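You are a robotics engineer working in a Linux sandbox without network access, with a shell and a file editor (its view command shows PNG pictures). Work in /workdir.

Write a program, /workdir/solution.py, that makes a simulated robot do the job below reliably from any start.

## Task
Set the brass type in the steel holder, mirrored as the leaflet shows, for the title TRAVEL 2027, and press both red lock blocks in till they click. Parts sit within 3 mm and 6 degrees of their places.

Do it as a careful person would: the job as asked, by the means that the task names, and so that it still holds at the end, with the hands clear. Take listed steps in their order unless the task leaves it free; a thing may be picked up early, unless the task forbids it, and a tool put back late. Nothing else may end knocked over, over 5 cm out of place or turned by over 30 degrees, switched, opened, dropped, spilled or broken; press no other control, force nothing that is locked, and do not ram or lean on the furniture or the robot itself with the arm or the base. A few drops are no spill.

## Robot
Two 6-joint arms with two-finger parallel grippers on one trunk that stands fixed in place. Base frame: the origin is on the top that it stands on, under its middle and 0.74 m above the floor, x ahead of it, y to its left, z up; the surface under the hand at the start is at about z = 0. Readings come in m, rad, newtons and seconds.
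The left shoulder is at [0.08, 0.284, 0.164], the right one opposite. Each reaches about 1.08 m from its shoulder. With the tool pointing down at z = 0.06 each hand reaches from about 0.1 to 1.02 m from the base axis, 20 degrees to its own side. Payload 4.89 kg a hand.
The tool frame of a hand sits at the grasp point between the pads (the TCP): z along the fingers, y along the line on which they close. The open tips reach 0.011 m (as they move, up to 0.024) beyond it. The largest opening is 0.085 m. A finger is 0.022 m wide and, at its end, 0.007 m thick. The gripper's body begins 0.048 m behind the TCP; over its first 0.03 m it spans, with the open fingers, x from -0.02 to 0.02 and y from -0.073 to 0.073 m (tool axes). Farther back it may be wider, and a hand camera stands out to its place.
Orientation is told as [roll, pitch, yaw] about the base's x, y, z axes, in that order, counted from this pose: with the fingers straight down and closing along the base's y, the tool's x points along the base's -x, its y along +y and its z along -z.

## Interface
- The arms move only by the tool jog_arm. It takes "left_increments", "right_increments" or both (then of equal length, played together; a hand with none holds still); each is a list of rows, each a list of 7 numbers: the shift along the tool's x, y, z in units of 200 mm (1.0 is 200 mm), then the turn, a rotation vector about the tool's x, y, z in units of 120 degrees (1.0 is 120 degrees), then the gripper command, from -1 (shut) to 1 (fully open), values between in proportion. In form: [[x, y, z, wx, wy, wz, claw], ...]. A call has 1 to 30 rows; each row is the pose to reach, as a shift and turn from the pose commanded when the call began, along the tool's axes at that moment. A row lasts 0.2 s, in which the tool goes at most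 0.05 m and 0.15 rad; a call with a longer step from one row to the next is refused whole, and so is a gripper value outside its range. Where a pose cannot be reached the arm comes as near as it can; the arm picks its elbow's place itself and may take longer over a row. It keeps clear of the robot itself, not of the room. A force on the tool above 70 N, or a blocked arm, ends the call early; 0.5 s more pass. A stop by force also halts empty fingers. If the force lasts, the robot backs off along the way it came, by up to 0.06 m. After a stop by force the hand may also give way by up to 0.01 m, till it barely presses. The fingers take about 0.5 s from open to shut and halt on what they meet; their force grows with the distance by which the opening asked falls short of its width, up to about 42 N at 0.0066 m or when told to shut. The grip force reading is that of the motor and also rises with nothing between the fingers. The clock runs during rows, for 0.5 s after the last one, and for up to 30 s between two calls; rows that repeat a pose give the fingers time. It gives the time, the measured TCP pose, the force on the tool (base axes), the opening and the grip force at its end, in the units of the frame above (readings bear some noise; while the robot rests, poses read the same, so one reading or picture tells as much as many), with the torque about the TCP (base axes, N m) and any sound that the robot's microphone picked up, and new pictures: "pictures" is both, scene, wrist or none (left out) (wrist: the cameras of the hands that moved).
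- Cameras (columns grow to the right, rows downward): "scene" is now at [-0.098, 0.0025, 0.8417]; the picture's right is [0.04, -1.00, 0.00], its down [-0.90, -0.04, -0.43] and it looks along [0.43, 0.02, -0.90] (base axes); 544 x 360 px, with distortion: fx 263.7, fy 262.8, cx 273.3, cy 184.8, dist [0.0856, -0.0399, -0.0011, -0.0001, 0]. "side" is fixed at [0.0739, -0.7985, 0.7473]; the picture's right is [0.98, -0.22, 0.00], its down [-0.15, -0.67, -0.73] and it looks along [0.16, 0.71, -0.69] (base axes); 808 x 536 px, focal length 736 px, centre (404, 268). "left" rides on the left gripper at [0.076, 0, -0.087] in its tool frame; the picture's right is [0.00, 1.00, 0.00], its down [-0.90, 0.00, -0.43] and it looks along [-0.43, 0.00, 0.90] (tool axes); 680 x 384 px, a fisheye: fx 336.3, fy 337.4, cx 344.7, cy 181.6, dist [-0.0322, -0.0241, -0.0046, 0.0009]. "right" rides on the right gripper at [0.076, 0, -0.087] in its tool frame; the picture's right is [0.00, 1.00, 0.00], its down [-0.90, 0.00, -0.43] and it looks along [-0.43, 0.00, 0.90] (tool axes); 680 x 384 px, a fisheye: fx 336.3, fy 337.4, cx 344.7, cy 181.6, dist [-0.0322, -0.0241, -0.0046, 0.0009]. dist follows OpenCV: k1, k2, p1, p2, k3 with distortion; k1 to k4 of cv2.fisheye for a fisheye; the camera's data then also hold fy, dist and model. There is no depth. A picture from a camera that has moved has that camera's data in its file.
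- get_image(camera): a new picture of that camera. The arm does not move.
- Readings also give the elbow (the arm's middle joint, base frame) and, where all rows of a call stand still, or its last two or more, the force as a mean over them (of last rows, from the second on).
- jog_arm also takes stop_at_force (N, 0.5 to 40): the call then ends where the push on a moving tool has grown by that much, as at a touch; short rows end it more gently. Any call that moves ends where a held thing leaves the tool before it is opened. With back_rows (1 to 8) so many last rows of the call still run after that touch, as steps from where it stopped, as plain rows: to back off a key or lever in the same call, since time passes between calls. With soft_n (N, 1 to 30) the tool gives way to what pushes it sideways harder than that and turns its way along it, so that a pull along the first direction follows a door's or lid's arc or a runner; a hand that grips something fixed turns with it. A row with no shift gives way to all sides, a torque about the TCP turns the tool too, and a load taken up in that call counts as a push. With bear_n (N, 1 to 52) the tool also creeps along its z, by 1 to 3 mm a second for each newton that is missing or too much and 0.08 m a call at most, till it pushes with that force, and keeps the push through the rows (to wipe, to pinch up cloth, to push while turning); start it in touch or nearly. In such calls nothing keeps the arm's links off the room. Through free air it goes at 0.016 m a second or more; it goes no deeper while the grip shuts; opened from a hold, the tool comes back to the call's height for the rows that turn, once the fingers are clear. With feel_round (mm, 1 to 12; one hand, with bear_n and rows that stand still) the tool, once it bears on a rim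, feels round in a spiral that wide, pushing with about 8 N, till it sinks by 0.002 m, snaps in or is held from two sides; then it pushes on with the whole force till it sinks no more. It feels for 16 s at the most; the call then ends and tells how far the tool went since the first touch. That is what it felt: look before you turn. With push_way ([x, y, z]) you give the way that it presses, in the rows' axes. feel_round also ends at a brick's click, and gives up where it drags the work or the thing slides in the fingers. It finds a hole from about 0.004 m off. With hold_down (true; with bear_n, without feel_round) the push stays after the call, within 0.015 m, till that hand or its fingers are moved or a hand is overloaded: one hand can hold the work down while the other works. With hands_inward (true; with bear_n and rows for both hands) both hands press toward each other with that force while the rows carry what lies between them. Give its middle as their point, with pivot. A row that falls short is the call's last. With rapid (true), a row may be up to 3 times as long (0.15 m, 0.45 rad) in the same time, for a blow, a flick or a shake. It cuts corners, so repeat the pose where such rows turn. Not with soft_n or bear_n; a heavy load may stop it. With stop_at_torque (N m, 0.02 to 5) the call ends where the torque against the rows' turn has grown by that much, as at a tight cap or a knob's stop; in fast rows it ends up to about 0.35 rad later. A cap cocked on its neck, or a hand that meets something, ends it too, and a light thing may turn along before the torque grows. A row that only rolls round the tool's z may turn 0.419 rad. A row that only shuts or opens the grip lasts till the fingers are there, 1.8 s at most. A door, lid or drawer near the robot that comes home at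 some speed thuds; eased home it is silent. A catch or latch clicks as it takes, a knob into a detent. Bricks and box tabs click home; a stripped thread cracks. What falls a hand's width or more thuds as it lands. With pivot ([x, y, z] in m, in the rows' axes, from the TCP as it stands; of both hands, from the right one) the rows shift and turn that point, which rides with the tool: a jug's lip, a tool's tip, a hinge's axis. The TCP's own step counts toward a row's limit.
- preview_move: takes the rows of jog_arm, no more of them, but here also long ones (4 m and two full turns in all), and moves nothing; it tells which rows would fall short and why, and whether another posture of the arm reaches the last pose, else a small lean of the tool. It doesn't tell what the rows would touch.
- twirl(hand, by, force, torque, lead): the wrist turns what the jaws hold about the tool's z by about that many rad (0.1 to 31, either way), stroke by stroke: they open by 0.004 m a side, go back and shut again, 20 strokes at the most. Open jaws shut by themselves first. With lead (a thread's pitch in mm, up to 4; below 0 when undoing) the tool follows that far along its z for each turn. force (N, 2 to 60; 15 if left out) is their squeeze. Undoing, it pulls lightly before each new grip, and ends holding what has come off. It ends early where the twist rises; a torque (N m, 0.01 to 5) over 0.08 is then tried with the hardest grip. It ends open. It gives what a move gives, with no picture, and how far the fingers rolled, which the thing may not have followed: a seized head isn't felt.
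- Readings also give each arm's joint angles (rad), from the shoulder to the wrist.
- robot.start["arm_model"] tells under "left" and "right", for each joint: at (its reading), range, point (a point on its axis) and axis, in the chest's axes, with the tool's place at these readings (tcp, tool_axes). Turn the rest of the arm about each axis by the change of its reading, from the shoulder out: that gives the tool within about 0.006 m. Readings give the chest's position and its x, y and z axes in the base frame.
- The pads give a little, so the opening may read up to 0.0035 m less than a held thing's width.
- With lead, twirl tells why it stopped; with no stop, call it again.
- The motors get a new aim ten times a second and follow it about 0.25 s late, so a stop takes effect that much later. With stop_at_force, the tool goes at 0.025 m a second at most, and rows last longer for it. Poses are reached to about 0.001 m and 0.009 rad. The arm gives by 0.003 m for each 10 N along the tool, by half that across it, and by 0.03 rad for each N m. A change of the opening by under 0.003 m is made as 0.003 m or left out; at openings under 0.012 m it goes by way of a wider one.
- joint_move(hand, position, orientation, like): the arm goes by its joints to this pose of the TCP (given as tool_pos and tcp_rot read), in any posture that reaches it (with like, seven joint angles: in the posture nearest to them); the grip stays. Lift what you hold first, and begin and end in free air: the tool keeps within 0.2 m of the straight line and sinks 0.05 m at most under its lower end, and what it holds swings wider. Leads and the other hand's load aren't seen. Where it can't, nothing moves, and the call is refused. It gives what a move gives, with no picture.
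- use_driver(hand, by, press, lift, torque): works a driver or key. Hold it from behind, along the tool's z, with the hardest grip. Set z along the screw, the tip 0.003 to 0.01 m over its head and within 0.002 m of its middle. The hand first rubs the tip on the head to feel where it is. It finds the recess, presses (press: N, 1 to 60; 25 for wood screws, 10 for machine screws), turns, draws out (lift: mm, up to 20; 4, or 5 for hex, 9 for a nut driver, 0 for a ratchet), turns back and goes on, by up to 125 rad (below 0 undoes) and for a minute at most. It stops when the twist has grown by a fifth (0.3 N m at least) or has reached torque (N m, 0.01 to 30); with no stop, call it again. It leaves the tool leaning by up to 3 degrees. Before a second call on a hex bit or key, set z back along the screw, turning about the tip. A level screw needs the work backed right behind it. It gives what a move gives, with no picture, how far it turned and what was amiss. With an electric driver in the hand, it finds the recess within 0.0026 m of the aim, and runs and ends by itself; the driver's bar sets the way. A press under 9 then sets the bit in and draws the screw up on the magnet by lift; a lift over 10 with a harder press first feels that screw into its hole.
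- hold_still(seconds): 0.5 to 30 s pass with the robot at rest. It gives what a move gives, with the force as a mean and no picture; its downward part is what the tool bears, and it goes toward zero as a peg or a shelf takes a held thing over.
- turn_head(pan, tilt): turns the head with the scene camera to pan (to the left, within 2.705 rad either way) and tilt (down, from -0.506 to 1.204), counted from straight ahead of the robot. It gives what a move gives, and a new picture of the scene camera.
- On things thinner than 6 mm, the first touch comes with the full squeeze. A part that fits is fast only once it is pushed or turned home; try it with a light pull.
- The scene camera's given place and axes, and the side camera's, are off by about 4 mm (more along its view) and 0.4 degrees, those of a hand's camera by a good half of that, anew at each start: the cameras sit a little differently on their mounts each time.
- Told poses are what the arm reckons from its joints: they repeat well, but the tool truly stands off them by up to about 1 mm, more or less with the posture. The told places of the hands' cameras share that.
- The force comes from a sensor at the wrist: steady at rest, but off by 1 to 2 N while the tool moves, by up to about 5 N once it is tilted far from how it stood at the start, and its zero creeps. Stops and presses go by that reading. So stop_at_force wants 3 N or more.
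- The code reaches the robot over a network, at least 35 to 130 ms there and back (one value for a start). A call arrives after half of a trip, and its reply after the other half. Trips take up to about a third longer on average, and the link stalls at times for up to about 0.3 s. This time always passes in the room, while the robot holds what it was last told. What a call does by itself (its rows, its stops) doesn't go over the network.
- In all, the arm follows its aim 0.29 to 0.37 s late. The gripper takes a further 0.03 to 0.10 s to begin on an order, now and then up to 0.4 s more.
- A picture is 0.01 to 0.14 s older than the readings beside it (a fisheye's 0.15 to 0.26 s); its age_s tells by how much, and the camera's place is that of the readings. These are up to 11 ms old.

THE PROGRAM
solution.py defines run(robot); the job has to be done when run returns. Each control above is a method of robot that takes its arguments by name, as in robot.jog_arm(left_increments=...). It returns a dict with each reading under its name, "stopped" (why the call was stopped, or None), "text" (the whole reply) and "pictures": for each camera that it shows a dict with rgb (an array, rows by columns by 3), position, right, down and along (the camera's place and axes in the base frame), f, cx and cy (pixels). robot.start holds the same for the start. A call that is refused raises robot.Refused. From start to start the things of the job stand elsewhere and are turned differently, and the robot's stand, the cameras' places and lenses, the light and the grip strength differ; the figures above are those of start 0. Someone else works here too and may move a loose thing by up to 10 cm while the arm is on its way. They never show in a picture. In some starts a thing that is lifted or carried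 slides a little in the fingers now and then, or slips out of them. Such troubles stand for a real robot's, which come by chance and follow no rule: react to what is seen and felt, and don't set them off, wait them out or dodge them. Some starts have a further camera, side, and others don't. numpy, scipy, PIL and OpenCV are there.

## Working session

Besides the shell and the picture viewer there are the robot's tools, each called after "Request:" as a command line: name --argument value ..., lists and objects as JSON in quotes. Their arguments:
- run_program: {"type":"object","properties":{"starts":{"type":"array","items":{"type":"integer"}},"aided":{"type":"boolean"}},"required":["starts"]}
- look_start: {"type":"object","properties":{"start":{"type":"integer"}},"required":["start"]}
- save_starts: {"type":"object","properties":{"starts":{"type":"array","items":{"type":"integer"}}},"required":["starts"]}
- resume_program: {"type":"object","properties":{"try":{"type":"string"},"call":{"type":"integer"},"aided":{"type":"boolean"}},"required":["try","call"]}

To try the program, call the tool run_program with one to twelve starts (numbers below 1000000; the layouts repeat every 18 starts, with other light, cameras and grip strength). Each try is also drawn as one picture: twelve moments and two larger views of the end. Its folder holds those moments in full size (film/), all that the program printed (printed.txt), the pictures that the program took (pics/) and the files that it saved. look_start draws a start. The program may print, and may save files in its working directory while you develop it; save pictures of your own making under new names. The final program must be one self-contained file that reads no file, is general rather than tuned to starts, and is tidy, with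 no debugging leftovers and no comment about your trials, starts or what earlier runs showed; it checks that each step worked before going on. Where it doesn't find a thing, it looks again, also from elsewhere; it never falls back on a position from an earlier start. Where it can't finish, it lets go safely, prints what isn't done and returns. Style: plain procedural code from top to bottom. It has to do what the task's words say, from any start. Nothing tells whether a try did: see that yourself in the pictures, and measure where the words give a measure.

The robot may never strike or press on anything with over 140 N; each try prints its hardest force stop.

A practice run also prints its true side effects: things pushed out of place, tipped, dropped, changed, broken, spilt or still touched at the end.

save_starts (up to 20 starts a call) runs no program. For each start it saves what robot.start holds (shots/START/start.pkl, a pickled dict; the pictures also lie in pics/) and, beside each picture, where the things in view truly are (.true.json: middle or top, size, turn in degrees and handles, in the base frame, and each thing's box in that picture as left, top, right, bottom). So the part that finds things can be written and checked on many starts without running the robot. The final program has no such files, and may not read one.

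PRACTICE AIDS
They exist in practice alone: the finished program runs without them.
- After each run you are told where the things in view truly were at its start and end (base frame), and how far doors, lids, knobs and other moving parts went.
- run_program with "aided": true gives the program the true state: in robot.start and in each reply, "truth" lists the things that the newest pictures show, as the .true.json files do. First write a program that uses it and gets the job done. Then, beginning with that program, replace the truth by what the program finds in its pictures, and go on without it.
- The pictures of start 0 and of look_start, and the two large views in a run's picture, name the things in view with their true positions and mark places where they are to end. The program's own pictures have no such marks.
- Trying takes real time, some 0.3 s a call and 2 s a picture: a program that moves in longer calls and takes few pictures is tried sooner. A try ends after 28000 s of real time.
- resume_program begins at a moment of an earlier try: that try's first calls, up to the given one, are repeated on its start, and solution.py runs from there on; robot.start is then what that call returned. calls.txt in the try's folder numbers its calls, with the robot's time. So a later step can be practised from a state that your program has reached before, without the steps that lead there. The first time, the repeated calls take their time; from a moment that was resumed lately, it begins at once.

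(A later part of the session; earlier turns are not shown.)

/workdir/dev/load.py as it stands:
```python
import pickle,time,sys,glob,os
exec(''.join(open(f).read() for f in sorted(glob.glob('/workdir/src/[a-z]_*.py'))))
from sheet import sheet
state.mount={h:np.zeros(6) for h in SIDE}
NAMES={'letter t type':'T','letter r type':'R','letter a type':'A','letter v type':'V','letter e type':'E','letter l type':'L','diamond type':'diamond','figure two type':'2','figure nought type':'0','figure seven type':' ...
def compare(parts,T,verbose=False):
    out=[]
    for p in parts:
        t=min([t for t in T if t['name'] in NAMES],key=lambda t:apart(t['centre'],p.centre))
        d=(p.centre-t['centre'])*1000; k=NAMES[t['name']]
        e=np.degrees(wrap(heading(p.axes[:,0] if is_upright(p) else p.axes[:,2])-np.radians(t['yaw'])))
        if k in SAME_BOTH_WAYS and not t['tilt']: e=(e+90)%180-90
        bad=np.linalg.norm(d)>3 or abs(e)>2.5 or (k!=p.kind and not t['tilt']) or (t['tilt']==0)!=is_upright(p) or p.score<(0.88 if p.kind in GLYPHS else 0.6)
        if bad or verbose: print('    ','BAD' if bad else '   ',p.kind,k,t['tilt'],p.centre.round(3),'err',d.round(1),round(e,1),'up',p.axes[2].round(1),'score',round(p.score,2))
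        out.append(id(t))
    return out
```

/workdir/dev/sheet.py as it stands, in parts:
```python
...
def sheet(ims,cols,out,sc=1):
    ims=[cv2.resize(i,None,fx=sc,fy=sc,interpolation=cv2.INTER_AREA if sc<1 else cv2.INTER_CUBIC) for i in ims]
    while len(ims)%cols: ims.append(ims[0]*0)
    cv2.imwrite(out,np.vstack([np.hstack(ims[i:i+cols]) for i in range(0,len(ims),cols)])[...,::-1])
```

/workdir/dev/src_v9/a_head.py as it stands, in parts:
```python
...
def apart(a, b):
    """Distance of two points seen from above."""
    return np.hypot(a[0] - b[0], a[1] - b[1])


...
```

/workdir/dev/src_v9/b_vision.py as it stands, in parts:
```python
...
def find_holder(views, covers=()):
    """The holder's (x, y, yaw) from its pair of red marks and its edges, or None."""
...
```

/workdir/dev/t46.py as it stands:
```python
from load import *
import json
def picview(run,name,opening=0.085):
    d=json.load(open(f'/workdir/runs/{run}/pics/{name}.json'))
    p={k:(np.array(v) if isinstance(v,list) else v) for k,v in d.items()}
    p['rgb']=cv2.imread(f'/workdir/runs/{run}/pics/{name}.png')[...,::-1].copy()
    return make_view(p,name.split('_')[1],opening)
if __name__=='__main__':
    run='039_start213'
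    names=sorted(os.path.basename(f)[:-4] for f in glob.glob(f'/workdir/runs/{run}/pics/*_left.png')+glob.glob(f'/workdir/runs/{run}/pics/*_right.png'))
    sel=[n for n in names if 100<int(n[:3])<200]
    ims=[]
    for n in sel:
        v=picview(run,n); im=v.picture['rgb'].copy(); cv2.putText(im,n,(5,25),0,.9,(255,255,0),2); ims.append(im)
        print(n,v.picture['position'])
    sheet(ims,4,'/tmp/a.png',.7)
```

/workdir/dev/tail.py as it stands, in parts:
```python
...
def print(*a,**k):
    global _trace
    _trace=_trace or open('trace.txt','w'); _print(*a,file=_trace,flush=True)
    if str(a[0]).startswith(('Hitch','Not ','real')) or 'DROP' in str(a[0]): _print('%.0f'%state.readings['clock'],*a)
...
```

Request:
run_program --starts '[221,222,223,224,225,226,227,228,229,230,231,232]' --aided false

```text
start 221: the program ran to its end; ended at 1221 s after 611 calls; force stops 0; side effects: none; picture: runs/041_start221/film.png
truly, at the start (base frame, m): steel type holder middle [0.156, 0.034, 0.015], turned 95.0 degrees; letter t type middle [0.232, 0.36, 0.012], turned -145.0 degrees; letter r type middle [0.221, -0.278, 0.02], turned -90.0 degrees; letter a type middle [0.159, 0.266, 0.02], turned -90.0 degrees; letter v type middle [0.221, -0.174, 0.02], turned -90.0 degrees; letter e type middle [0.165, 0.36, 0.012], turned 57.0 degrees; letter l type middle [0.121, -0.299, 0.012], turned 7.0 degrees; diamond type middle [0.221, -0.226, 0.02], turned -90.0 degrees; figure two type middle [0.258, 0.276, 0.012], turned 172.0 degrees; figure nought type middle [0.257, 0.213, 0.012], turned -2.0 degrees; figure two type middle [0.166, -0.329, 0.012], turned -105.0 degrees; figure seven type middle [0.159, -0.174, 0.02], turned -90.0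 degrees; diamond type middle [0.221, 0.162, 0.02], turned -90.0 degrees; red lock block middle [0.159, 0.318, 0.021], turned -90.0 degrees; red lock block middle [0.159, -0.278, 0.021], turned -90.0 degrees; type leaflet middle [0.433, 0.095, 0.133], turned -95.0 degrees
truly, at the end (base frame, m): steel type holder middle [0.212, 0.007, 0.015], turned 96.0 degrees; letter t type middle [0.208, 0.063, 0.03], turned 96.0 degrees; letter r type middle [0.21, 0.045, 0.03], turned 96.0 degrees; letter a type middle [0.212, 0.028, 0.03], turned 96.0 degrees; letter v type middle [0.215, 0.01, 0.03], turned 96.0 degrees; letter e type middle [0.217, -0.008, 0.03], turned 96.0 degrees; letter l type middle [0.218, -0.026, 0.03], turned 97.0 degrees; diamond type middle [0.252, 0.068, 0.03], turned -84.0 degrees; figure two type middle [0.258, 0.015, 0.03], turned 96.0 degrees; figure nought type middle [0.256, 0.032, 0.03], turned -84.0 degrees; figure two type middle [0.254, 0.05, 0.03], turned 96.0 degrees; figure seven type middle [0.26, -0.003, 0.03], turned 96.0 degrees; diamond type middle [0.262, -0.021, 0.03], turned -84.0 degrees; red lock block middle [0.264, -0.043, 0.031], turned 96.0 degrees; red lock block middle [0.221, -0.047, 0.031], turned -83.0 degrees
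Hitch with the A: a part slipped out of the fingers.
Hitch with the L: a part slipped out of the fingers.
Hitch with the 0: a part slipped out of the fingers.

start 222: the program ran to its end; ended at 1323 s after 647 calls; force stops 0; side effects: none; picture: runs/041_start222/film.png
truly, at the start (base frame, m): steel type holder middle [0.192, 0.066, 0.015], turned -90.0 degrees; letter t type middle [0.221, 0.264, 0.02], turned -90.0 degrees; letter r type middle [0.229, -0.225, 0.02], turned -88.0 degrees; letter a type middle [0.159, 0.316, 0.02], turned -90.0 degrees; letter v type middle [0.225, -0.121, 0.02], turned -88.0 degrees; letter e type middle [0.221, 0.368, 0.02], turned -90.0 degrees; letter l type middle [0.131, -0.271, 0.012], turned -44.0 degrees; diamond type middle [0.227, -0.173, 0.02], turned -88.0 degrees; figure two type middle [0.171, 0.409, 0.012], turned -109.0 degrees; figure nought type middle [0.221, 0.316, 0.02], turned -90.0 degrees; figure two type middle [0.224, -0.069, 0.02], turned -88.0 degrees; figure seven type middle [0.214, -0.28, 0.009], turned 145.0 degrees; diamond type middle [0.102, 0.192, 0.009], turned -176.0 degrees; red lock block middle [0.236, 0.412, 0.013], turned 62.0 degrees; red lock block middle [0.167, -0.227, 0.021], turned -88.0 degrees; type leaflet middle [0.434, 0.087, 0.133], turned -73.0 degrees
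truly, at the end (base frame, m): steel type holder middle [0.19, 0.096, 0.015], turned -90.0 degrees; letter t type middle [0.187, 0.04, 0.03], turned -90.0 degrees; letter r type middle [0.187, 0.058, 0.03], turned -90.0 degrees; letter a type middle [0.187, 0.076, 0.03], turned -90.0 degrees; letter v type middle [0.187, 0.094, 0.03], turned -90.0 degrees; letter e type middle [0.187, 0.112, 0.03], turned -90.0 degrees; letter l type middle [0.187, 0.13, 0.03], turned -90.0 degrees; diamond type middle [0.143, 0.13, 0.03], turned -90.0 degrees; figure two type middle [0.143, 0.094, 0.03], turned -90.0 degrees; figure nought type middle [0.143, 0.076, 0.03], turned -90.0 degrees; figure two type middle [0.143, 0.058, 0.03], turned -90.0 degrees; figure seven type middle [0.143, 0.112, 0.03], turned -90.0 degrees; diamond type middle [0.143, 0.04, 0.03], turned -90.0 degrees; red lock block middle [0.143, 0.151, 0.031], turned 90.0 degrees; red lock block middle [0.187, 0.151, 0.031], turned -90.0 degrees
Hitch with the L: a part slipped out of the fingers.
Hitch with the L: a part slipped out of the fingers.

start 223: the program ran to its end; ended at 818 s after 391 calls; force stops 0; side effects: none; picture: runs/041_start223/film.png
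truly, at the start (base frame, m): steel type holder middle [0.197, 0.015, 0.015], turned -102.0 degrees; letter t type middle [0.221, 0.214, 0.02], turned -90.0 degrees; letter r type middle [0.174, -0.324, 0.012], turned 15.0 degrees; letter a type middle [0.121, 0.248, 0.012], turned -19.0 degrees; letter v type middle [0.221, -0.174, 0.02], turned -90.0 degrees; letter e type middle [0.256, 0.369, 0.012], turned 17.0 degrees; letter l type middle [0.159, -0.226, 0.02], turned -90.0 degrees; diamond type middle [0.221, -0.226, 0.02], turned -90.0 degrees; figure two type middle [0.159, 0.214, 0.02], turned -90.0 degrees; figure nought type middle [0.216, 0.36, 0.012], turned 132.0 degrees; figure two type middle [0.221, -0.122, 0.02], turned -90.0 degrees; figure seven type middle [0.241, -0.325, 0.012], turned 12.0 degrees; diamond type middle [0.257, 0.242, 0.012], turned 177.0 degrees; red lock block middle [0.148, 0.365, 0.013], turned 126.0 degrees; red lock block middle [0.159, -0.278, 0.021], turned -90.0 degrees; type leaflet middle [0.432, 0.02, 0.133], turned -100.0 degrees
truly, at the end (base frame, m): steel type holder middle [0.197, 0.015, 0.015], turned -102.0 degrees; letter t type middle [0.183, -0.04, 0.03], turned -102.0 degrees; letter r type middle [0.186, -0.022, 0.03], turned -102.0 degrees; letter a type middle [0.19, -0.004, 0.03], turned -102.0 degrees; letter v type middle [0.194, 0.013, 0.03], turned -102.0 degrees; letter e type middle [0.198, 0.031, 0.03], turned -102.0 degrees; letter l type middle [0.201, 0.048, 0.03], turned -102.0 degrees; diamond type middle [0.158, 0.057, 0.03], turned -102.0 degrees; figure two type middle [0.151, 0.022, 0.03], turned -102.0 degrees; figure nought type middle [0.147, 0.005, 0.03], turned 78.0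 degrees; figure two type middle [0.143, -0.013, 0.03], turned -102.0 degrees; figure seven type middle [0.154, 0.04, 0.03], turned -102.0 degrees; diamond type middle [0.139, -0.031, 0.03], turned 78.0 degrees; red lock block middle [0.206, 0.069, 0.031], turned -102.0 degrees; red lock block middle [0.163, 0.078, 0.031], turned -101.0 degrees

start 224: the program ran to its end; ended at 1689 s after 757 calls; force stops 0; side effects: none; picture: runs/041_start224/film.png
truly, at the start (base frame, m): steel type holder middle [0.164, 0.0, 0.015], turned 175.0 degrees; letter t type middle [0.221, 0.214, 0.02], turned -90.0 degrees; letter r type middle [0.177, -0.328, 0.012], turned 23.0 degrees; letter a type middle [0.159, 0.266, 0.02], turned -90.0 degrees; letter v type middle [0.121, -0.248, 0.012], turned 178.0 degrees; letter e type middle [0.221, 0.318, 0.02], turned -90.0 degrees; letter l type middle [0.159, -0.226, 0.02], turned -90.0 degrees; diamond type middle [0.221, -0.226, 0.02], turned -90.0 degrees; figure two type middle [0.159, 0.214, 0.02], turned -90.0 degrees; figure nought type middle [0.175, 0.371, 0.012], turned -152.0 degrees; figure two type middle [0.221, -0.122, 0.02], turned -90.0 degrees; figure seven type middle [0.159, -0.174, 0.02], turned -90.0 degrees; diamond type middle [0.121, 0.139, 0.012], turned -91.0 degrees; red lock block middle [0.222, 0.361, 0.013], turned 167.0 degrees; red lock block middle [0.127, -0.32, 0.013], turned 108.0 degrees; type leaflet middle [0.42, 0.055, 0.133], turned -107.0 degrees
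truly, at the end (base frame, m): steel type holder middle [0.164, 0.0, 0.015], turned 175.0 degrees; letter t type middle [0.108, 0.008, 0.03], turned 175.0 degrees; letter r type middle [0.125, 0.006, 0.03], turned 175.0 degrees; letter a type middle [0.143, 0.005, 0.03], turned 175.0 degrees; letter v type middle [0.161, 0.003, 0.03], turned 175.0 degrees; letter e type middle [0.179, 0.002, 0.03], turned 175.0 degrees; letter l type middle [0.197, 0.0, 0.03], turned 175.0 degrees; diamond type middle [0.201, 0.044, 0.03], turned -5.0 degrees; figure two type middle [0.165, 0.047, 0.03], turned 175.0 degrees; figure nought type middle [0.147, 0.048, 0.03], turned -5.0 degrees; figure two type middle [0.129, 0.05, 0.03], turned 175.0 degrees; figure seven type middle [0.183, 0.046, 0.03], turned 175.0 degrees; diamond type middle [0.111, 0.052, 0.03], turned -5.0 degrees; red lock block middle [0.222, 0.042, 0.031], turned -5.0 degrees; red lock block middle [0.219, -0.002, 0.031], turned -5.0 degrees
Hitch with the A: a part slipped out of the fingers.
Hitch with the lock: a part slipped out of the fingers.
Hitch with the 2: a part slipped out of the fingers.
Hitch with the 2: the 2 has shifted in the fingers.
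Hitch with the 2: a part slipped out of the fingers.
Hitch with the lock: a part slipped out of the fingers.
Hitch with the lock: it did not click.

start 225: the program ran to its end; ended at 1147 s after 602 calls; force stops 0; side effects: none; picture: runs/041_start225/film.png
truly, at the start (base frame, m): steel type holder middle [0.229, 0.012, 0.015], turned -88.0 degrees; letter t type middle [0.221, 0.214, 0.02], turned -90.0 degrees; letter r type middle [0.13, -0.33, 0.012], turned -49.0 degrees; letter a type middle [0.159, 0.266, 0.02], turned -90.0 degrees; letter v type middle [0.221, -0.174, 0.02], turned -90.0 degrees; letter e type middle [0.151, 0.368, 0.012], turned -6.0 degrees; letter l type middle [0.159, -0.226, 0.02], turned -90.0 degrees; diamond type middle [0.221, -0.226, 0.02], turned -90.0 degrees; figure two type middle [0.159, 0.214, 0.02], turned -90.0 degrees; figure nought type middle [0.224, 0.36, 0.012], turned 49.0 degrees; figure two type middle [0.1, -0.138, 0.009], turned 2.0 degrees; figure seven type middle [0.159, -0.174, 0.02], turned -90.0 degrees; diamond type middle [0.221, 0.162, 0.02], turned -90.0 degrees; red lock block middle [0.159, 0.318, 0.021], turned -90.0 degrees; red lock block middle [0.159, -0.278, 0.021], turned -90.0 degrees; type leaflet middle [0.438, -0.011, 0.133], turned -93.0 degrees
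truly, at the end (base frame, m): steel type holder middle [0.229, 0.012, 0.015], turned -88.0 degrees; letter t type middle [0.228, -0.045, 0.03], turned -88.0 degrees; letter r type middle [0.228, -0.027, 0.03], turned -88.0 degrees; letter a type middle [0.227, -0.009, 0.03], turned -88.0 degrees; letter v type middle [0.227, 0.009, 0.03], turned -88.0 degrees; letter e type middle [0.226, 0.027, 0.03], turned -88.0 degrees; letter l type middle [0.225, 0.045, 0.03], turned -88.0 degrees; diamond type middle [0.184, -0.047, 0.03], turned -88.0 degrees; figure two type middle [0.183, 0.007, 0.03], turned -88.0 degrees; figure nought type middle [0.183, -0.011, 0.03], turned 92.0 degrees; figure two type middle [0.184, -0.029, 0.03], turned -88.0 degrees; figure seven type middle [0.182, 0.025, 0.03], turned -88.0 degrees; diamond type middle [0.181, 0.043, 0.03], turned -88.0 degrees; red lock block middle [0.18, 0.065, 0.031], turned 92.0 degrees; red lock block middle [0.224, 0.066, 0.031], turned -89.0 degrees
Hitch with the T: a part slipped out of the fingers.
Hitch with the R: the brass is not where it was seen.

start 226: the program ran to its end; ended at 926 s after 458 calls; force stops 0; side effects: none; picture: runs/041_start226/film.png
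truly, at the start (base frame, m): steel type holder middle [0.202, -0.068, 0.015], turned 82.0 degrees; letter t type middle [0.221, 0.114, 0.02], turned -90.0 degrees; letter r type middle [0.169, -0.426, 0.012], turned -64.0 degrees; letter a type middle [0.159, 0.166, 0.02], turned -90.0 degrees; letter v type middle [0.121, -0.292, 0.012], turned 13.0 degrees; letter e type middle [0.221, 0.218, 0.02], turned -90.0 degrees; letter l type middle [0.159, -0.326, 0.02], turned -90.0 degrees; diamond type middle [0.263, -0.305, 0.012], turned 23.0 degrees; figure two type middle [0.221, 0.264, 0.012], turned 2.0 degrees; figure nought type middle [0.221, 0.166, 0.02], turned -90.0 degrees; figure two type middle [0.221, -0.222, 0.02], turned -90.0 degrees; figure seven type middle [0.259, -0.225, 0.012], turned 166.0 degrees; diamond type middle [0.156, 0.268, 0.012], turned -118.0 degrees; red lock block middle [0.159, 0.218, 0.021], turned -90.0 degrees; red lock block middle [0.256, -0.415, 0.013], turned -34.0 degrees; type leaflet middle [0.422, -0.126, 0.133], turned -97.0 degrees
truly, at the end (base frame, m): steel type holder middle [0.202, -0.068, 0.015], turned 82.0 degrees; letter t type middle [0.214, -0.012, 0.03], turned 82.0 degrees; letter r type middle [0.211, -0.03, 0.03], turned 82.0 degrees; letter a type middle [0.208, -0.048, 0.03], turned 82.0 degrees; letter v type middle [0.205, -0.066, 0.03], turned 82.0 degrees; letter e type middle [0.203, -0.084, 0.03], turned 82.0 degrees; letter l type middle [0.201, -0.101, 0.03], turned 82.0 degrees; diamond type middle [0.257, -0.019, 0.03], turned -98.0 degrees; figure two type middle [0.249, -0.072, 0.03], turned 82.0 degrees; figure nought type middle [0.252, -0.054, 0.03], turned -98.0 degrees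; figure two type middle [0.254, -0.037, 0.03], turned 82.0 degrees; figure seven type middle [0.247, -0.09, 0.03], turned 82.0 degrees; diamond type middle [0.244, -0.108, 0.03], turned -98.0 degrees; red lock block middle [0.241, -0.129, 0.031], turned -98.0 degrees; red lock block middle [0.197, -0.123, 0.031], turned -98.0 degrees

start 227: the program ran to its end; ended at 894 s after 457 calls; force stops 0; side effects: none; picture: runs/041_start227/film.png
truly, at the start (base frame, m): steel type holder middle [0.192, 0.024, 0.015], turned -90.0 degrees; letter t type middle [0.221, 0.214, 0.02], turned -90.0 degrees; letter r type middle [0.221, -0.278, 0.02], turned -90.0 degrees; letter a type middle [0.159, 0.266, 0.02], turned -90.0 degrees; letter v type middle [0.221, -0.174, 0.02], turned -90.0 degrees; letter e type middle [0.158, 0.375, 0.009], turned -91.0 degrees; letter l type middle [0.143, -0.322, 0.012], turned 30.0 degrees; diamond type middle [0.221, -0.226, 0.02], turned -90.0 degrees; figure two type middle [0.159, 0.214, 0.02], turned -90.0 degrees; figure nought type middle [0.221, 0.266, 0.02], turned -90.0 degrees; figure two type middle [0.256, -0.138, 0.012], turned 4.0 degrees; figure seven type middle [0.159, -0.174, 0.02], turned -90.0 degrees; diamond type middle [0.221, 0.162, 0.02], turned -90.0 degrees; red lock block middle [0.205, 0.366, 0.013], turned 131.0 degrees; red lock block middle [0.241, -0.328, 0.013], turned -82.0 degrees; type leaflet middle [0.441, 0.01, 0.133], turned -71.0 degrees
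truly, at the end (base frame, m): steel type holder middle [0.192, 0.024, 0.015], turned -90.0 degrees; letter t type middle [0.189, -0.033, 0.03], turned -90.0 degrees; letter r type middle [0.189, -0.015, 0.03], turned -90.0 degrees; letter a type middle [0.189, 0.003, 0.03], turned -90.0 degrees; letter v type middle [0.189, 0.021, 0.03], turned -90.0 degrees; letter e type middle [0.189, 0.039, 0.03], turned -90.0 degrees; letter l type middle [0.189, 0.057, 0.03], turned -90.0 degrees; diamond type middle [0.145, 0.058, 0.03], turned -90.0 degrees; figure two type middle [0.145, -0.014, 0.03], turned -90.0 degrees; figure nought type middle [0.145, 0.004, 0.03], turned -90.0 degrees; figure two type middle [0.145, 0.022, 0.03], turned -90.0 degrees; figure seven type middle [0.145, 0.04, 0.03], turned -90.0 degrees; diamond type middle [0.145, -0.032, 0.03], turned -90.0 degrees; red lock block middle [0.189, 0.079, 0.031], turned 90.0 degrees; red lock block middle [0.145, 0.079, 0.031], turned -90.0 degrees

start 228: the program ran to its end; ended at 1101 s after 530 calls; force stops 0; side effects: none; picture: runs/041_start228/film.png
truly, at the start (base frame, m): steel type holder middle [0.226, 0.02, 0.015], turned 99.0 degrees; letter t type middle [0.245, 0.361, 0.012], turned -67.0 degrees; letter r type middle [0.259, -0.17, 0.012], turned -4.0 degrees; letter a type middle [0.159, 0.266, 0.02], turned -90.0 degrees; letter v type middle [0.221, -0.174, 0.02], turned -90.0 degrees; letter e type middle [0.221, 0.318, 0.02], turned -90.0 degrees; letter l type middle [0.102, -0.266, 0.009], turned -169.0 degrees; diamond type middle [0.221, -0.226, 0.02], turned -90.0 degrees; figure two type middle [0.187, 0.355, 0.012], turned 90.0 degrees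; figure nought type middle [0.221, 0.266, 0.02], turned -90.0 degrees; figure two type middle [0.221, -0.122, 0.02], turned -90.0 degrees; figure seven type middle [0.177, -0.327, 0.012], turned -150.0 degrees; diamond type middle [0.221, 0.162, 0.02], turned -90.0 degrees; red lock block middle [0.159, 0.318, 0.021], turned -90.0 degrees; red lock block middle [0.125, -0.32, 0.013], turned -133.0 degrees; type leaflet middle [0.426, 0.027, 0.133], turned -91.0 degrees
truly, at the end (base frame, m): steel type holder middle [0.226, 0.021, 0.015], turned 100.0 degrees; letter t type middle [0.22, 0.077, 0.03], turned 100.0 degrees; letter r type middle [0.222, 0.059, 0.03], turned 100.0 degrees; letter a type middle [0.225, 0.042, 0.03], turned 100.0 degrees; letter v type middle [0.229, 0.024, 0.03], turned 100.0 degrees; letter e type middle [0.231, 0.006, 0.03], turned 100.0 degrees; letter l type middle [0.234, -0.012, 0.03], turned 100.0 degrees; diamond type middle [0.278, -0.004, 0.03], turned -80.0 degrees; figure two type middle [0.266, 0.067, 0.03], turned 100.0 degrees; figure nought type middle [0.269, 0.049, 0.03], turned -80.0 degrees; figure two type middle [0.272, 0.031, 0.03], turned 100.0 degrees; figure seven type middle [0.275, 0.013, 0.03], turned 100.0 degrees; diamond type middle [0.263, 0.084, 0.03], turned -80.0 degrees; red lock block middle [0.281, -0.026, 0.031], turned 100.0 degrees; red lock block middle [0.238, -0.033, 0.031], turned -80.0 degrees
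Hitch with the lock: the lock is not where it was seen.

start 229: the program ran to its end; ended at 1331 s after 636 calls; force stops 0; side effects: none; picture: runs/041_start229/film.png
truly, at the start (base frame, m): steel type holder middle [0.185, -0.081, 0.015], turned -20.0 degrees; letter t type middle [0.276, 0.137, 0.009], turned -175.0 degrees; letter r type middle [0.174, -0.417, 0.012], turned 77.0 degrees; letter a type middle [0.159, 0.166, 0.02], turned -90.0 degrees; letter v type middle [0.221, -0.274, 0.02], turned -90.0 degrees; letter e type middle [0.221, 0.218, 0.02], turned -90.0 degrees; letter l type middle [0.241, -0.429, 0.012], turned -60.0 degrees; diamond type middle [0.221, -0.326, 0.02], turned -90.0 degrees; figure two type middle [0.159, 0.114, 0.02], turned -90.0 degrees; figure nought type middle [0.185, 0.256, 0.012], turned 73.0 degrees; figure two type middle [0.221, -0.222, 0.02], turned -90.0 degrees; figure seven type middle [0.159, -0.274, 0.02], turned -90.0 degrees; diamond type middle [0.221, 0.062, 0.02], turned -90.0 degrees; red lock block middle [0.25, 0.26, 0.013], turned -69.0 degrees; red lock block middle [0.159, -0.378, 0.021], turned -90.0 degrees; type leaflet middle [0.41, -0.174, 0.133], turned -86.0 degrees
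truly, at the end (base frame, m): steel type holder middle [0.185, -0.081, 0.015], turned -20.0 degrees; letter t type middle [0.238, -0.104, 0.03], turned -20.0 degrees; letter r type middle [0.221, -0.097, 0.03], turned -20.0 degrees; letter a type middle [0.204, -0.091, 0.03], turned -20.0 degrees; letter v type middle [0.187, -0.085, 0.03], turned -20.0 degrees; letter e type middle [0.17, -0.079, 0.03], turned -20.0 degrees; letter l type middle [0.153, -0.072, 0.03], turned -20.0 degrees; diamond type middle [0.138, -0.114, 0.03], turned -20.0 degrees; figure two type middle [0.206, -0.139, 0.03], turned -20.0 degrees; figure nought type middle [0.189, -0.133, 0.03], turned -20.0 degrees; figure two type middle [0.172, -0.126, 0.03], turned -20.0 degrees; figure seven type middle [0.155, -0.12, 0.03], turned -20.0 degrees; diamond type middle [0.223, -0.145, 0.03], turned 160.0 degrees; red lock block middle [0.118, -0.106, 0.031], turned 159.0 degrees; red lock block middle [0.133, -0.065, 0.031], turned 160.0 degrees
Hitch with the T: a part slipped out of the fingers.
Hitch with the T: a part slipped out of the fingers.
Hitch with the 2: a part slipped out of the fingers.

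start 230: the program ran to its end; ended at 943 s after 436 calls; force stops 0; side effects: none; picture: runs/041_start230/film.png
truly, at the start (base frame, m): steel type holder middle [0.2, -0.03, 0.015], turned 170.0 degrees; letter t type middle [0.237, 0.16, 0.02], turned -88.0 degrees; letter r type middle [0.221, -0.328, 0.02], turned -90.0 degrees; letter a type middle [0.157, 0.318, 0.012], turned 42.0 degrees; letter v type middle [0.221, -0.224, 0.02], turned -90.0 degrees; letter e type middle [0.232, 0.264, 0.02], turned -88.0 degrees; letter l type middle [0.121, -0.262, 0.012], turned -13.0 degrees; diamond type middle [0.221, -0.276, 0.02], turned -90.0 degrees; figure two type middle [0.175, 0.157, 0.02], turned -88.0 degrees; figure nought type middle [0.121, 0.223, 0.012], turned 92.0 degrees; figure two type middle [0.221, -0.172, 0.02], turned -90.0 degrees; figure seven type middle [0.159, -0.224, 0.02], turned -90.0 degrees; diamond type middle [0.239, 0.108, 0.02], turned -88.0 degrees; red lock block middle [0.25, 0.312, 0.013], turned 160.0 degrees; red lock block middle [0.159, -0.328, 0.021], turned -90.0 degrees; type leaflet middle [0.423, -0.034, 0.133], turned -85.0 degrees
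truly, at the end (base frame, m): steel type holder middle [0.2, -0.03, 0.015], turned 170.0 degrees; letter t type middle [0.144, -0.017, 0.03], turned 170.0 degrees; letter r type middle [0.162, -0.02, 0.03], turned 170.0 degrees; letter a type middle [0.18, -0.023, 0.03], turned 170.0 degrees; letter v type middle [0.198, -0.026, 0.03], turned 170.0 degrees; letter e type middle [0.215, -0.029, 0.03], turned 170.0 degrees; letter l type middle [0.233, -0.033, 0.03], turned 170.0 degrees; diamond type middle [0.241, 0.011, 0.03], turned -10.0 degrees; figure two type middle [0.17, 0.024, 0.03], turned 170.0 degrees; figure nought type middle [0.188, 0.021, 0.03], turned 170.0 degrees; figure two type middle [0.205, 0.017, 0.03], turned 170.0 degrees; figure seven type middle [0.223, 0.014, 0.03], turned 170.0 degrees; diamond type middle [0.152, 0.027, 0.03], turned 170.0 degrees; red lock block middle [0.262, 0.007, 0.031], turned 170.0 degrees; red lock block middle [0.254, -0.036, 0.031], turned -10.0 degrees
Hitch with the lock: a part slipped out of the fingers.
Hitch with the lock: the fingers did not close on the lock as they should.

start 231: the program ran to its end; ended at 866 s after 420 calls; force stops 0; side effects: none; picture: runs/041_start231/film.png
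truly, at the start (base frame, m): steel type holder middle [0.208, 0.026, 0.015], turned 21.0 degrees; letter t type middle [0.221, 0.214, 0.02], turned -90.0 degrees; letter r type middle [0.22, -0.319, 0.012], turned -117.0 degrees; letter a type middle [0.159, 0.266, 0.02], turned -90.0 degrees; letter v type middle [0.221, -0.174, 0.02], turned -90.0 degrees; letter e type middle [0.212, 0.364, 0.012], turned 152.0 degrees; letter l type middle [0.143, -0.321, 0.012], turned 137.0 degrees; diamond type middle [0.121, -0.151, 0.012], turned -173.0 degrees; figure two type middle [0.159, 0.214, 0.02], turned -90.0 degrees; figure nought type middle [0.258, 0.257, 0.012], turned 3.0 degrees; figure two type middle [0.221, -0.122, 0.02], turned -90.0 degrees; figure seven type middle [0.117, -0.194, 0.012], turned 93.0 degrees; diamond type middle [0.221, 0.162, 0.02], turned -90.0 degrees; red lock block middle [0.159, 0.318, 0.021], turned -90.0 degrees; red lock block middle [0.159, -0.278, 0.021], turned -90.0 degrees; type leaflet middle [0.43, 0.022, 0.133], turned -89.0 degrees
truly, at the end (base frame, m): steel type holder middle [0.208, 0.026, 0.015], turned 21.0 degrees; letter t type middle [0.263, 0.043, 0.03], turned 21.0 degrees; letter r type middle [0.246, 0.037, 0.03], turned 21.0 degrees; letter a type middle [0.229, 0.031, 0.03], turned 21.0 degrees; letter v type middle [0.212, 0.025, 0.03], turned 21.0 degrees; letter e type middle [0.195, 0.018, 0.03], turned 21.0 degrees; letter l type middle [0.178, 0.012, 0.03], turned 21.0 degrees; diamond type middle [0.194, -0.029, 0.03], turned -159.0 degrees; figure two type middle [0.261, -0.004, 0.03], turned 21.0 degrees; figure nought type middle [0.245, -0.01, 0.03], turned 21.0 degrees; figure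 two type middle [0.228, -0.016, 0.03], turned 21.0 degrees; figure seven type middle [0.211, -0.023, 0.03], turned 21.0 degrees; diamond type middle [0.278, 0.003, 0.03], turned -159.0 degrees; red lock block middle [0.158, 0.004, 0.031], turned 20.0 degrees; red lock block middle [0.174, -0.037, 0.031], turned 21.0 degrees
Hitch with the L: a part slipped out of the fingers.

start 232: the program ran to its end; ended at 923 s after 454 calls; force stops 0; side effects: none; picture: runs/041_start232/film.png
truly, at the start (base frame, m): steel type holder middle [0.212, 0.011, 0.015], turned -89.0 degrees; letter t type middle [0.221, 0.214, 0.02], turned -90.0 degrees; letter r type middle [0.221, -0.278, 0.02], turned -90.0 degrees; letter a type middle [0.159, 0.266, 0.02], turned -90.0 degrees; letter v type middle [0.221, -0.174, 0.02], turned -90.0 degrees; letter e type middle [0.221, 0.318, 0.02], turned -90.0 degrees; letter l type middle [0.145, -0.315, 0.012], turned 77.0 degrees; diamond type middle [0.266, -0.117, 0.012], turned -85.0 degrees; figure two type middle [0.159, 0.214, 0.02], turned -90.0 degrees; figure nought type middle [0.221, 0.266, 0.02], turned -90.0 degrees; figure two type middle [0.23, -0.331, 0.012], turned -123.0 degrees; figure seven type middle [0.159, -0.174, 0.02], turned -90.0 degrees; diamond type middle [0.221, 0.162, 0.02], turned -90.0 degrees; red lock block middle [0.225, 0.367, 0.013], turned -141.0 degrees; red lock block middle [0.159, -0.278, 0.021], turned -90.0 degrees; type leaflet middle [0.44, 0.005, 0.133], turned -79.0 degrees
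truly, at the end (base frame, m): steel type holder middle [0.212, 0.011, 0.015], turned -89.0 degrees; letter t type middle [0.21, -0.046, 0.03], turned -89.0 degrees; letter r type middle [0.21, -0.028, 0.03], turned -89.0 degrees; letter a type middle [0.209, -0.01, 0.03], turned -89.0 degrees; letter v type middle [0.209, 0.008, 0.03], turned -89.0 degrees; letter e type middle [0.209, 0.026, 0.03], turned -89.0 degrees; letter l type middle [0.209, 0.044, 0.03], turned -89.0 degrees; diamond type middle [0.166, -0.046, 0.03], turned -89.0 degrees; figure two type middle [0.165, 0.008, 0.03], turned -89.0 degrees; figure nought type middle [0.166, -0.01, 0.03], turned -89.0 degrees; figure two type middle [0.166, -0.028, 0.03], turned -89.0 degrees; figure seven type middle [0.165, 0.026, 0.03], turned -89.0 degrees; diamond type middle [0.165, 0.044, 0.03], turned -89.0 degrees; red lock block middle [0.165, 0.065, 0.031], turned -89.0 degrees; red lock block middle [0.209, 0.066, 0.031], turned -90.0 degrees
Hitch with the V: a part slipped out of the fingers.
```

```bash
cd /workdir/dev && cat > t50.py <<'E'
from t46 import *
for run in ('041_start221','041_start222'):
    names=sorted(os.path.basename(f)[:-4] for f in glob.glob(f'/workdir/runs/{run}/pics/*_left.png')+glob.glob(f'/workdir/runs/{run}/pics/*_right.png'))
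    last=None; prev=None
    for n in names[2:]:
        v=picview(run,n)
        try: h=find_holder([v])
        except Exception: h=None
        if h is not None:
            if last is None or apart(h,last)>.008: print(run,'prev',prev,'now',n,(h[:2]*1000).round(),round(np.degrees(h[2])))
            last=h; prev=n
E
timeout 550 python3 t50.py
```

```text
041_start221 prev None now 008_right [ 193. -108.] -85
041_start221 prev 008_right now 010_right [181.  36.] -265
041_start221 prev 012_right now 034_right [238.   8.] -263
041_start221 prev 316_left now 321_left [ 250. -137.] -83
041_start221 prev 321_left now 327_left [234.   7.] -263
041_start222 prev None now 012_right [168.  66.] -91
041_start222 prev 017_right now 026_right [166.  98.] -90
041_start222 prev 415_left now 478_right [372. 176.] -255
041_start222 prev 478_right now 495_left [164.  95.] -91
```

View /workdir/runs/041_start224/film.png

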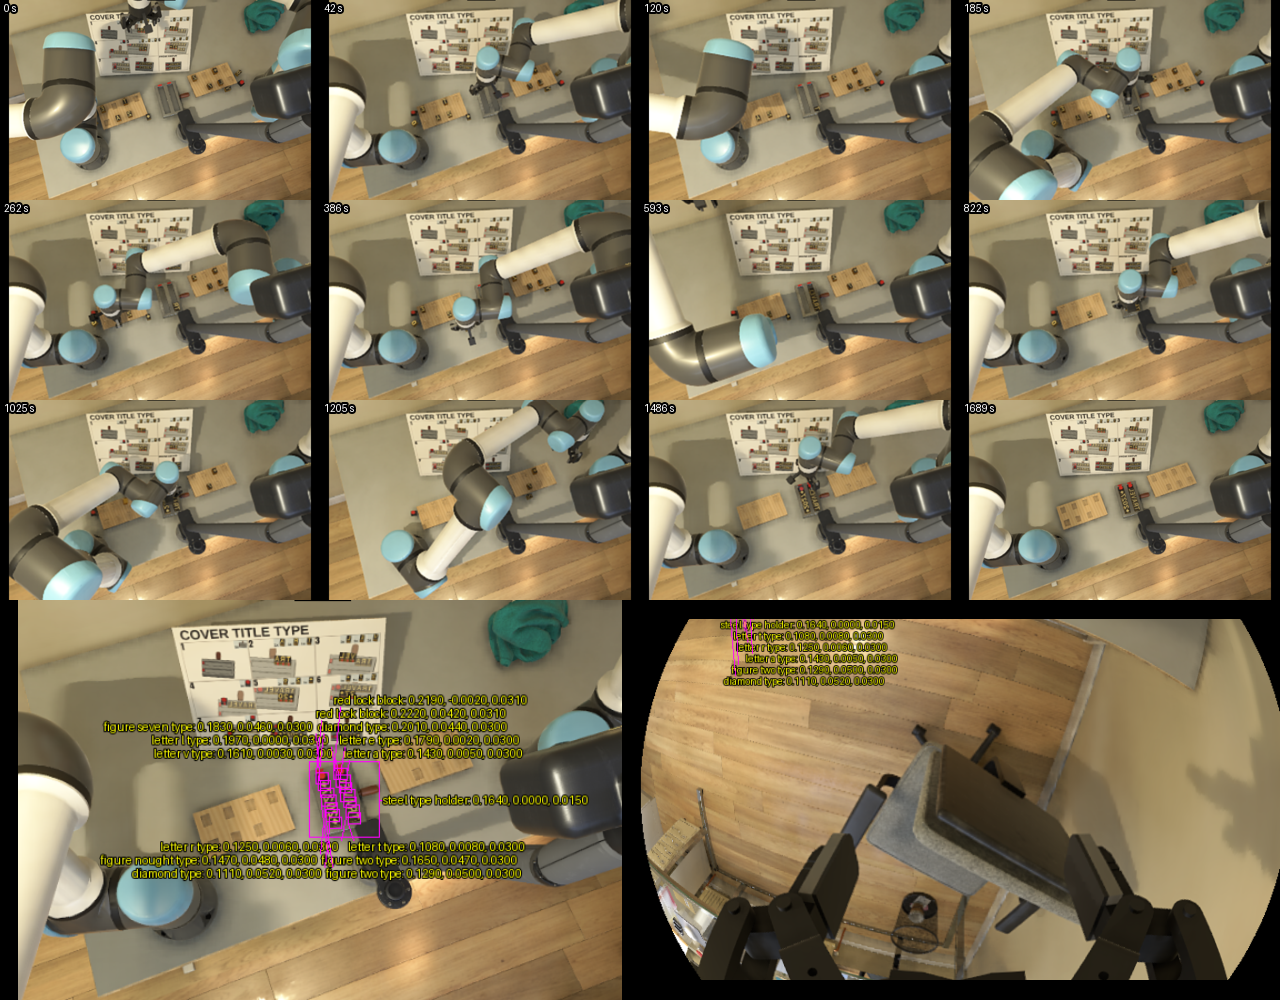

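```bash
cd /workdir/dev && cat > t51.py <<'E'
from t46 import *
run='041_start224'
names=sorted(os.path.basename(f)[:-4] for f in glob.glob(f'/workdir/runs/{run}/pics/*_left.png')+glob.glob(f'/workdir/runs/{run}/pics/*_right.png'))
ims=[]
for n in names[-24:]:
    v=picview(run,n); im=v.picture['rgb'][:300,120:560].copy(); cv2.putText(im,n,(5,25),0,.8,(255,255,0),2); ims.append(im)
sheet(ims,4,'/tmp/a.png',1)
E
python3 t51.py; tail -90 ../runs/041_start224/calls.txt | tr '\n' ';'
```

```text
668 1466.3 s jog_arm;669 1467.7 s jog_arm;670 1469.6 s jog_arm;671 1471.6 s jog_arm;672 1473.6 s jog_arm;673 1475.6 s jog_arm;674 1477.6 s jog_arm;675 1479.6 s jog_arm;676 1481.2 s jog_arm;677 1482.6 s jog_arm;678 1482.7 s preview_move;679 1486.3 s jog_arm;680 1486.4 s preview_move;681 1490.2 s jog_arm;682 1490.3 s preview_move;683 1494.3 s jog_arm;684 1494.4 s preview_move;685 1498.2 s jog_arm;686 1528.3 s preview_move;687 1529.9 s jog_arm;688 1530.0 s preview_move;689 1534.0 s jog_arm;690 1534.2 s preview_move;691 1538.1 s jog_arm;692 1538.3 s preview_move;693 1542.1 s jog_arm;694 1552.5 s preview_move;695 1557.1 s jog_arm;696 1561.5 s jog_arm;697 1563.2 s jog_arm;698 1565.0 s jog_arm;699 1566.2 s jog_arm;700 1567.8 s jog_arm;701 1567.9 s preview_move;702 1572.3 s jog_arm;703 1573.9 s jog_arm;704 1576.5 s jog_arm;705 1577.7 s jog_arm;706 1579.5 s jog_arm;707 1579.7 s preview_move;708 1584.1 s jog_arm;709 1586.5 s jog_arm;710 1586.6 s preview_move;711 1591.0 s jog_arm;712 1592.3 s jog_arm;713 1592.5 s preview_move;714 1597.8 s jog_arm;715 1600.5 s jog_arm;716 1600.7 s preview_move;717 1605.0 s jog_arm;718 1606.4 s jog_arm;719 1610.0 s preview_move;720 1610.2 s preview_move;721 1614.5 s jog_arm;722 1616.0 s jog_arm;723 1618.6 s jog_arm;724 1619.8 s jog_arm;725 1621.0 s jog_arm;726 1622.4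 s jog_arm;727 1623.6 s jog_arm;728 1625.4 s jog_arm;729 1628.4 s jog_arm;730 1629.8 s jog_arm;731 1631.4 s jog_arm;732 1633.6 s jog_arm;733 1634.6 s jog_arm;734 1636.1 s jog_arm;735 1637.3 s jog_arm;736 1638.9 s jog_arm;737 1640.1 s jog_arm;738 1641.5 s jog_arm;739 1643.9 s jog_arm;740 1645.9 s jog_arm;741 1647.8 s jog_arm;742 1649.9 s jog_arm;743 1651.5 s jog_arm;744 1652.9 s jog_arm;745 1653.0 s preview_move;746 1656.6 s jog_arm;747 1656.7 s preview_move;748 1660.9 s jog_arm;749 1661.0 s preview_move;750 1665.0 s jog_arm;751 1665.2 s preview_move;752 1669.1 s jog_arm;753 1675.3 s jog_arm;754 1679.7 s jog_arm;755 1684.1 s jog_arm;756 1687.5 s jog_arm;757 1688.9 s jog_arm;
```

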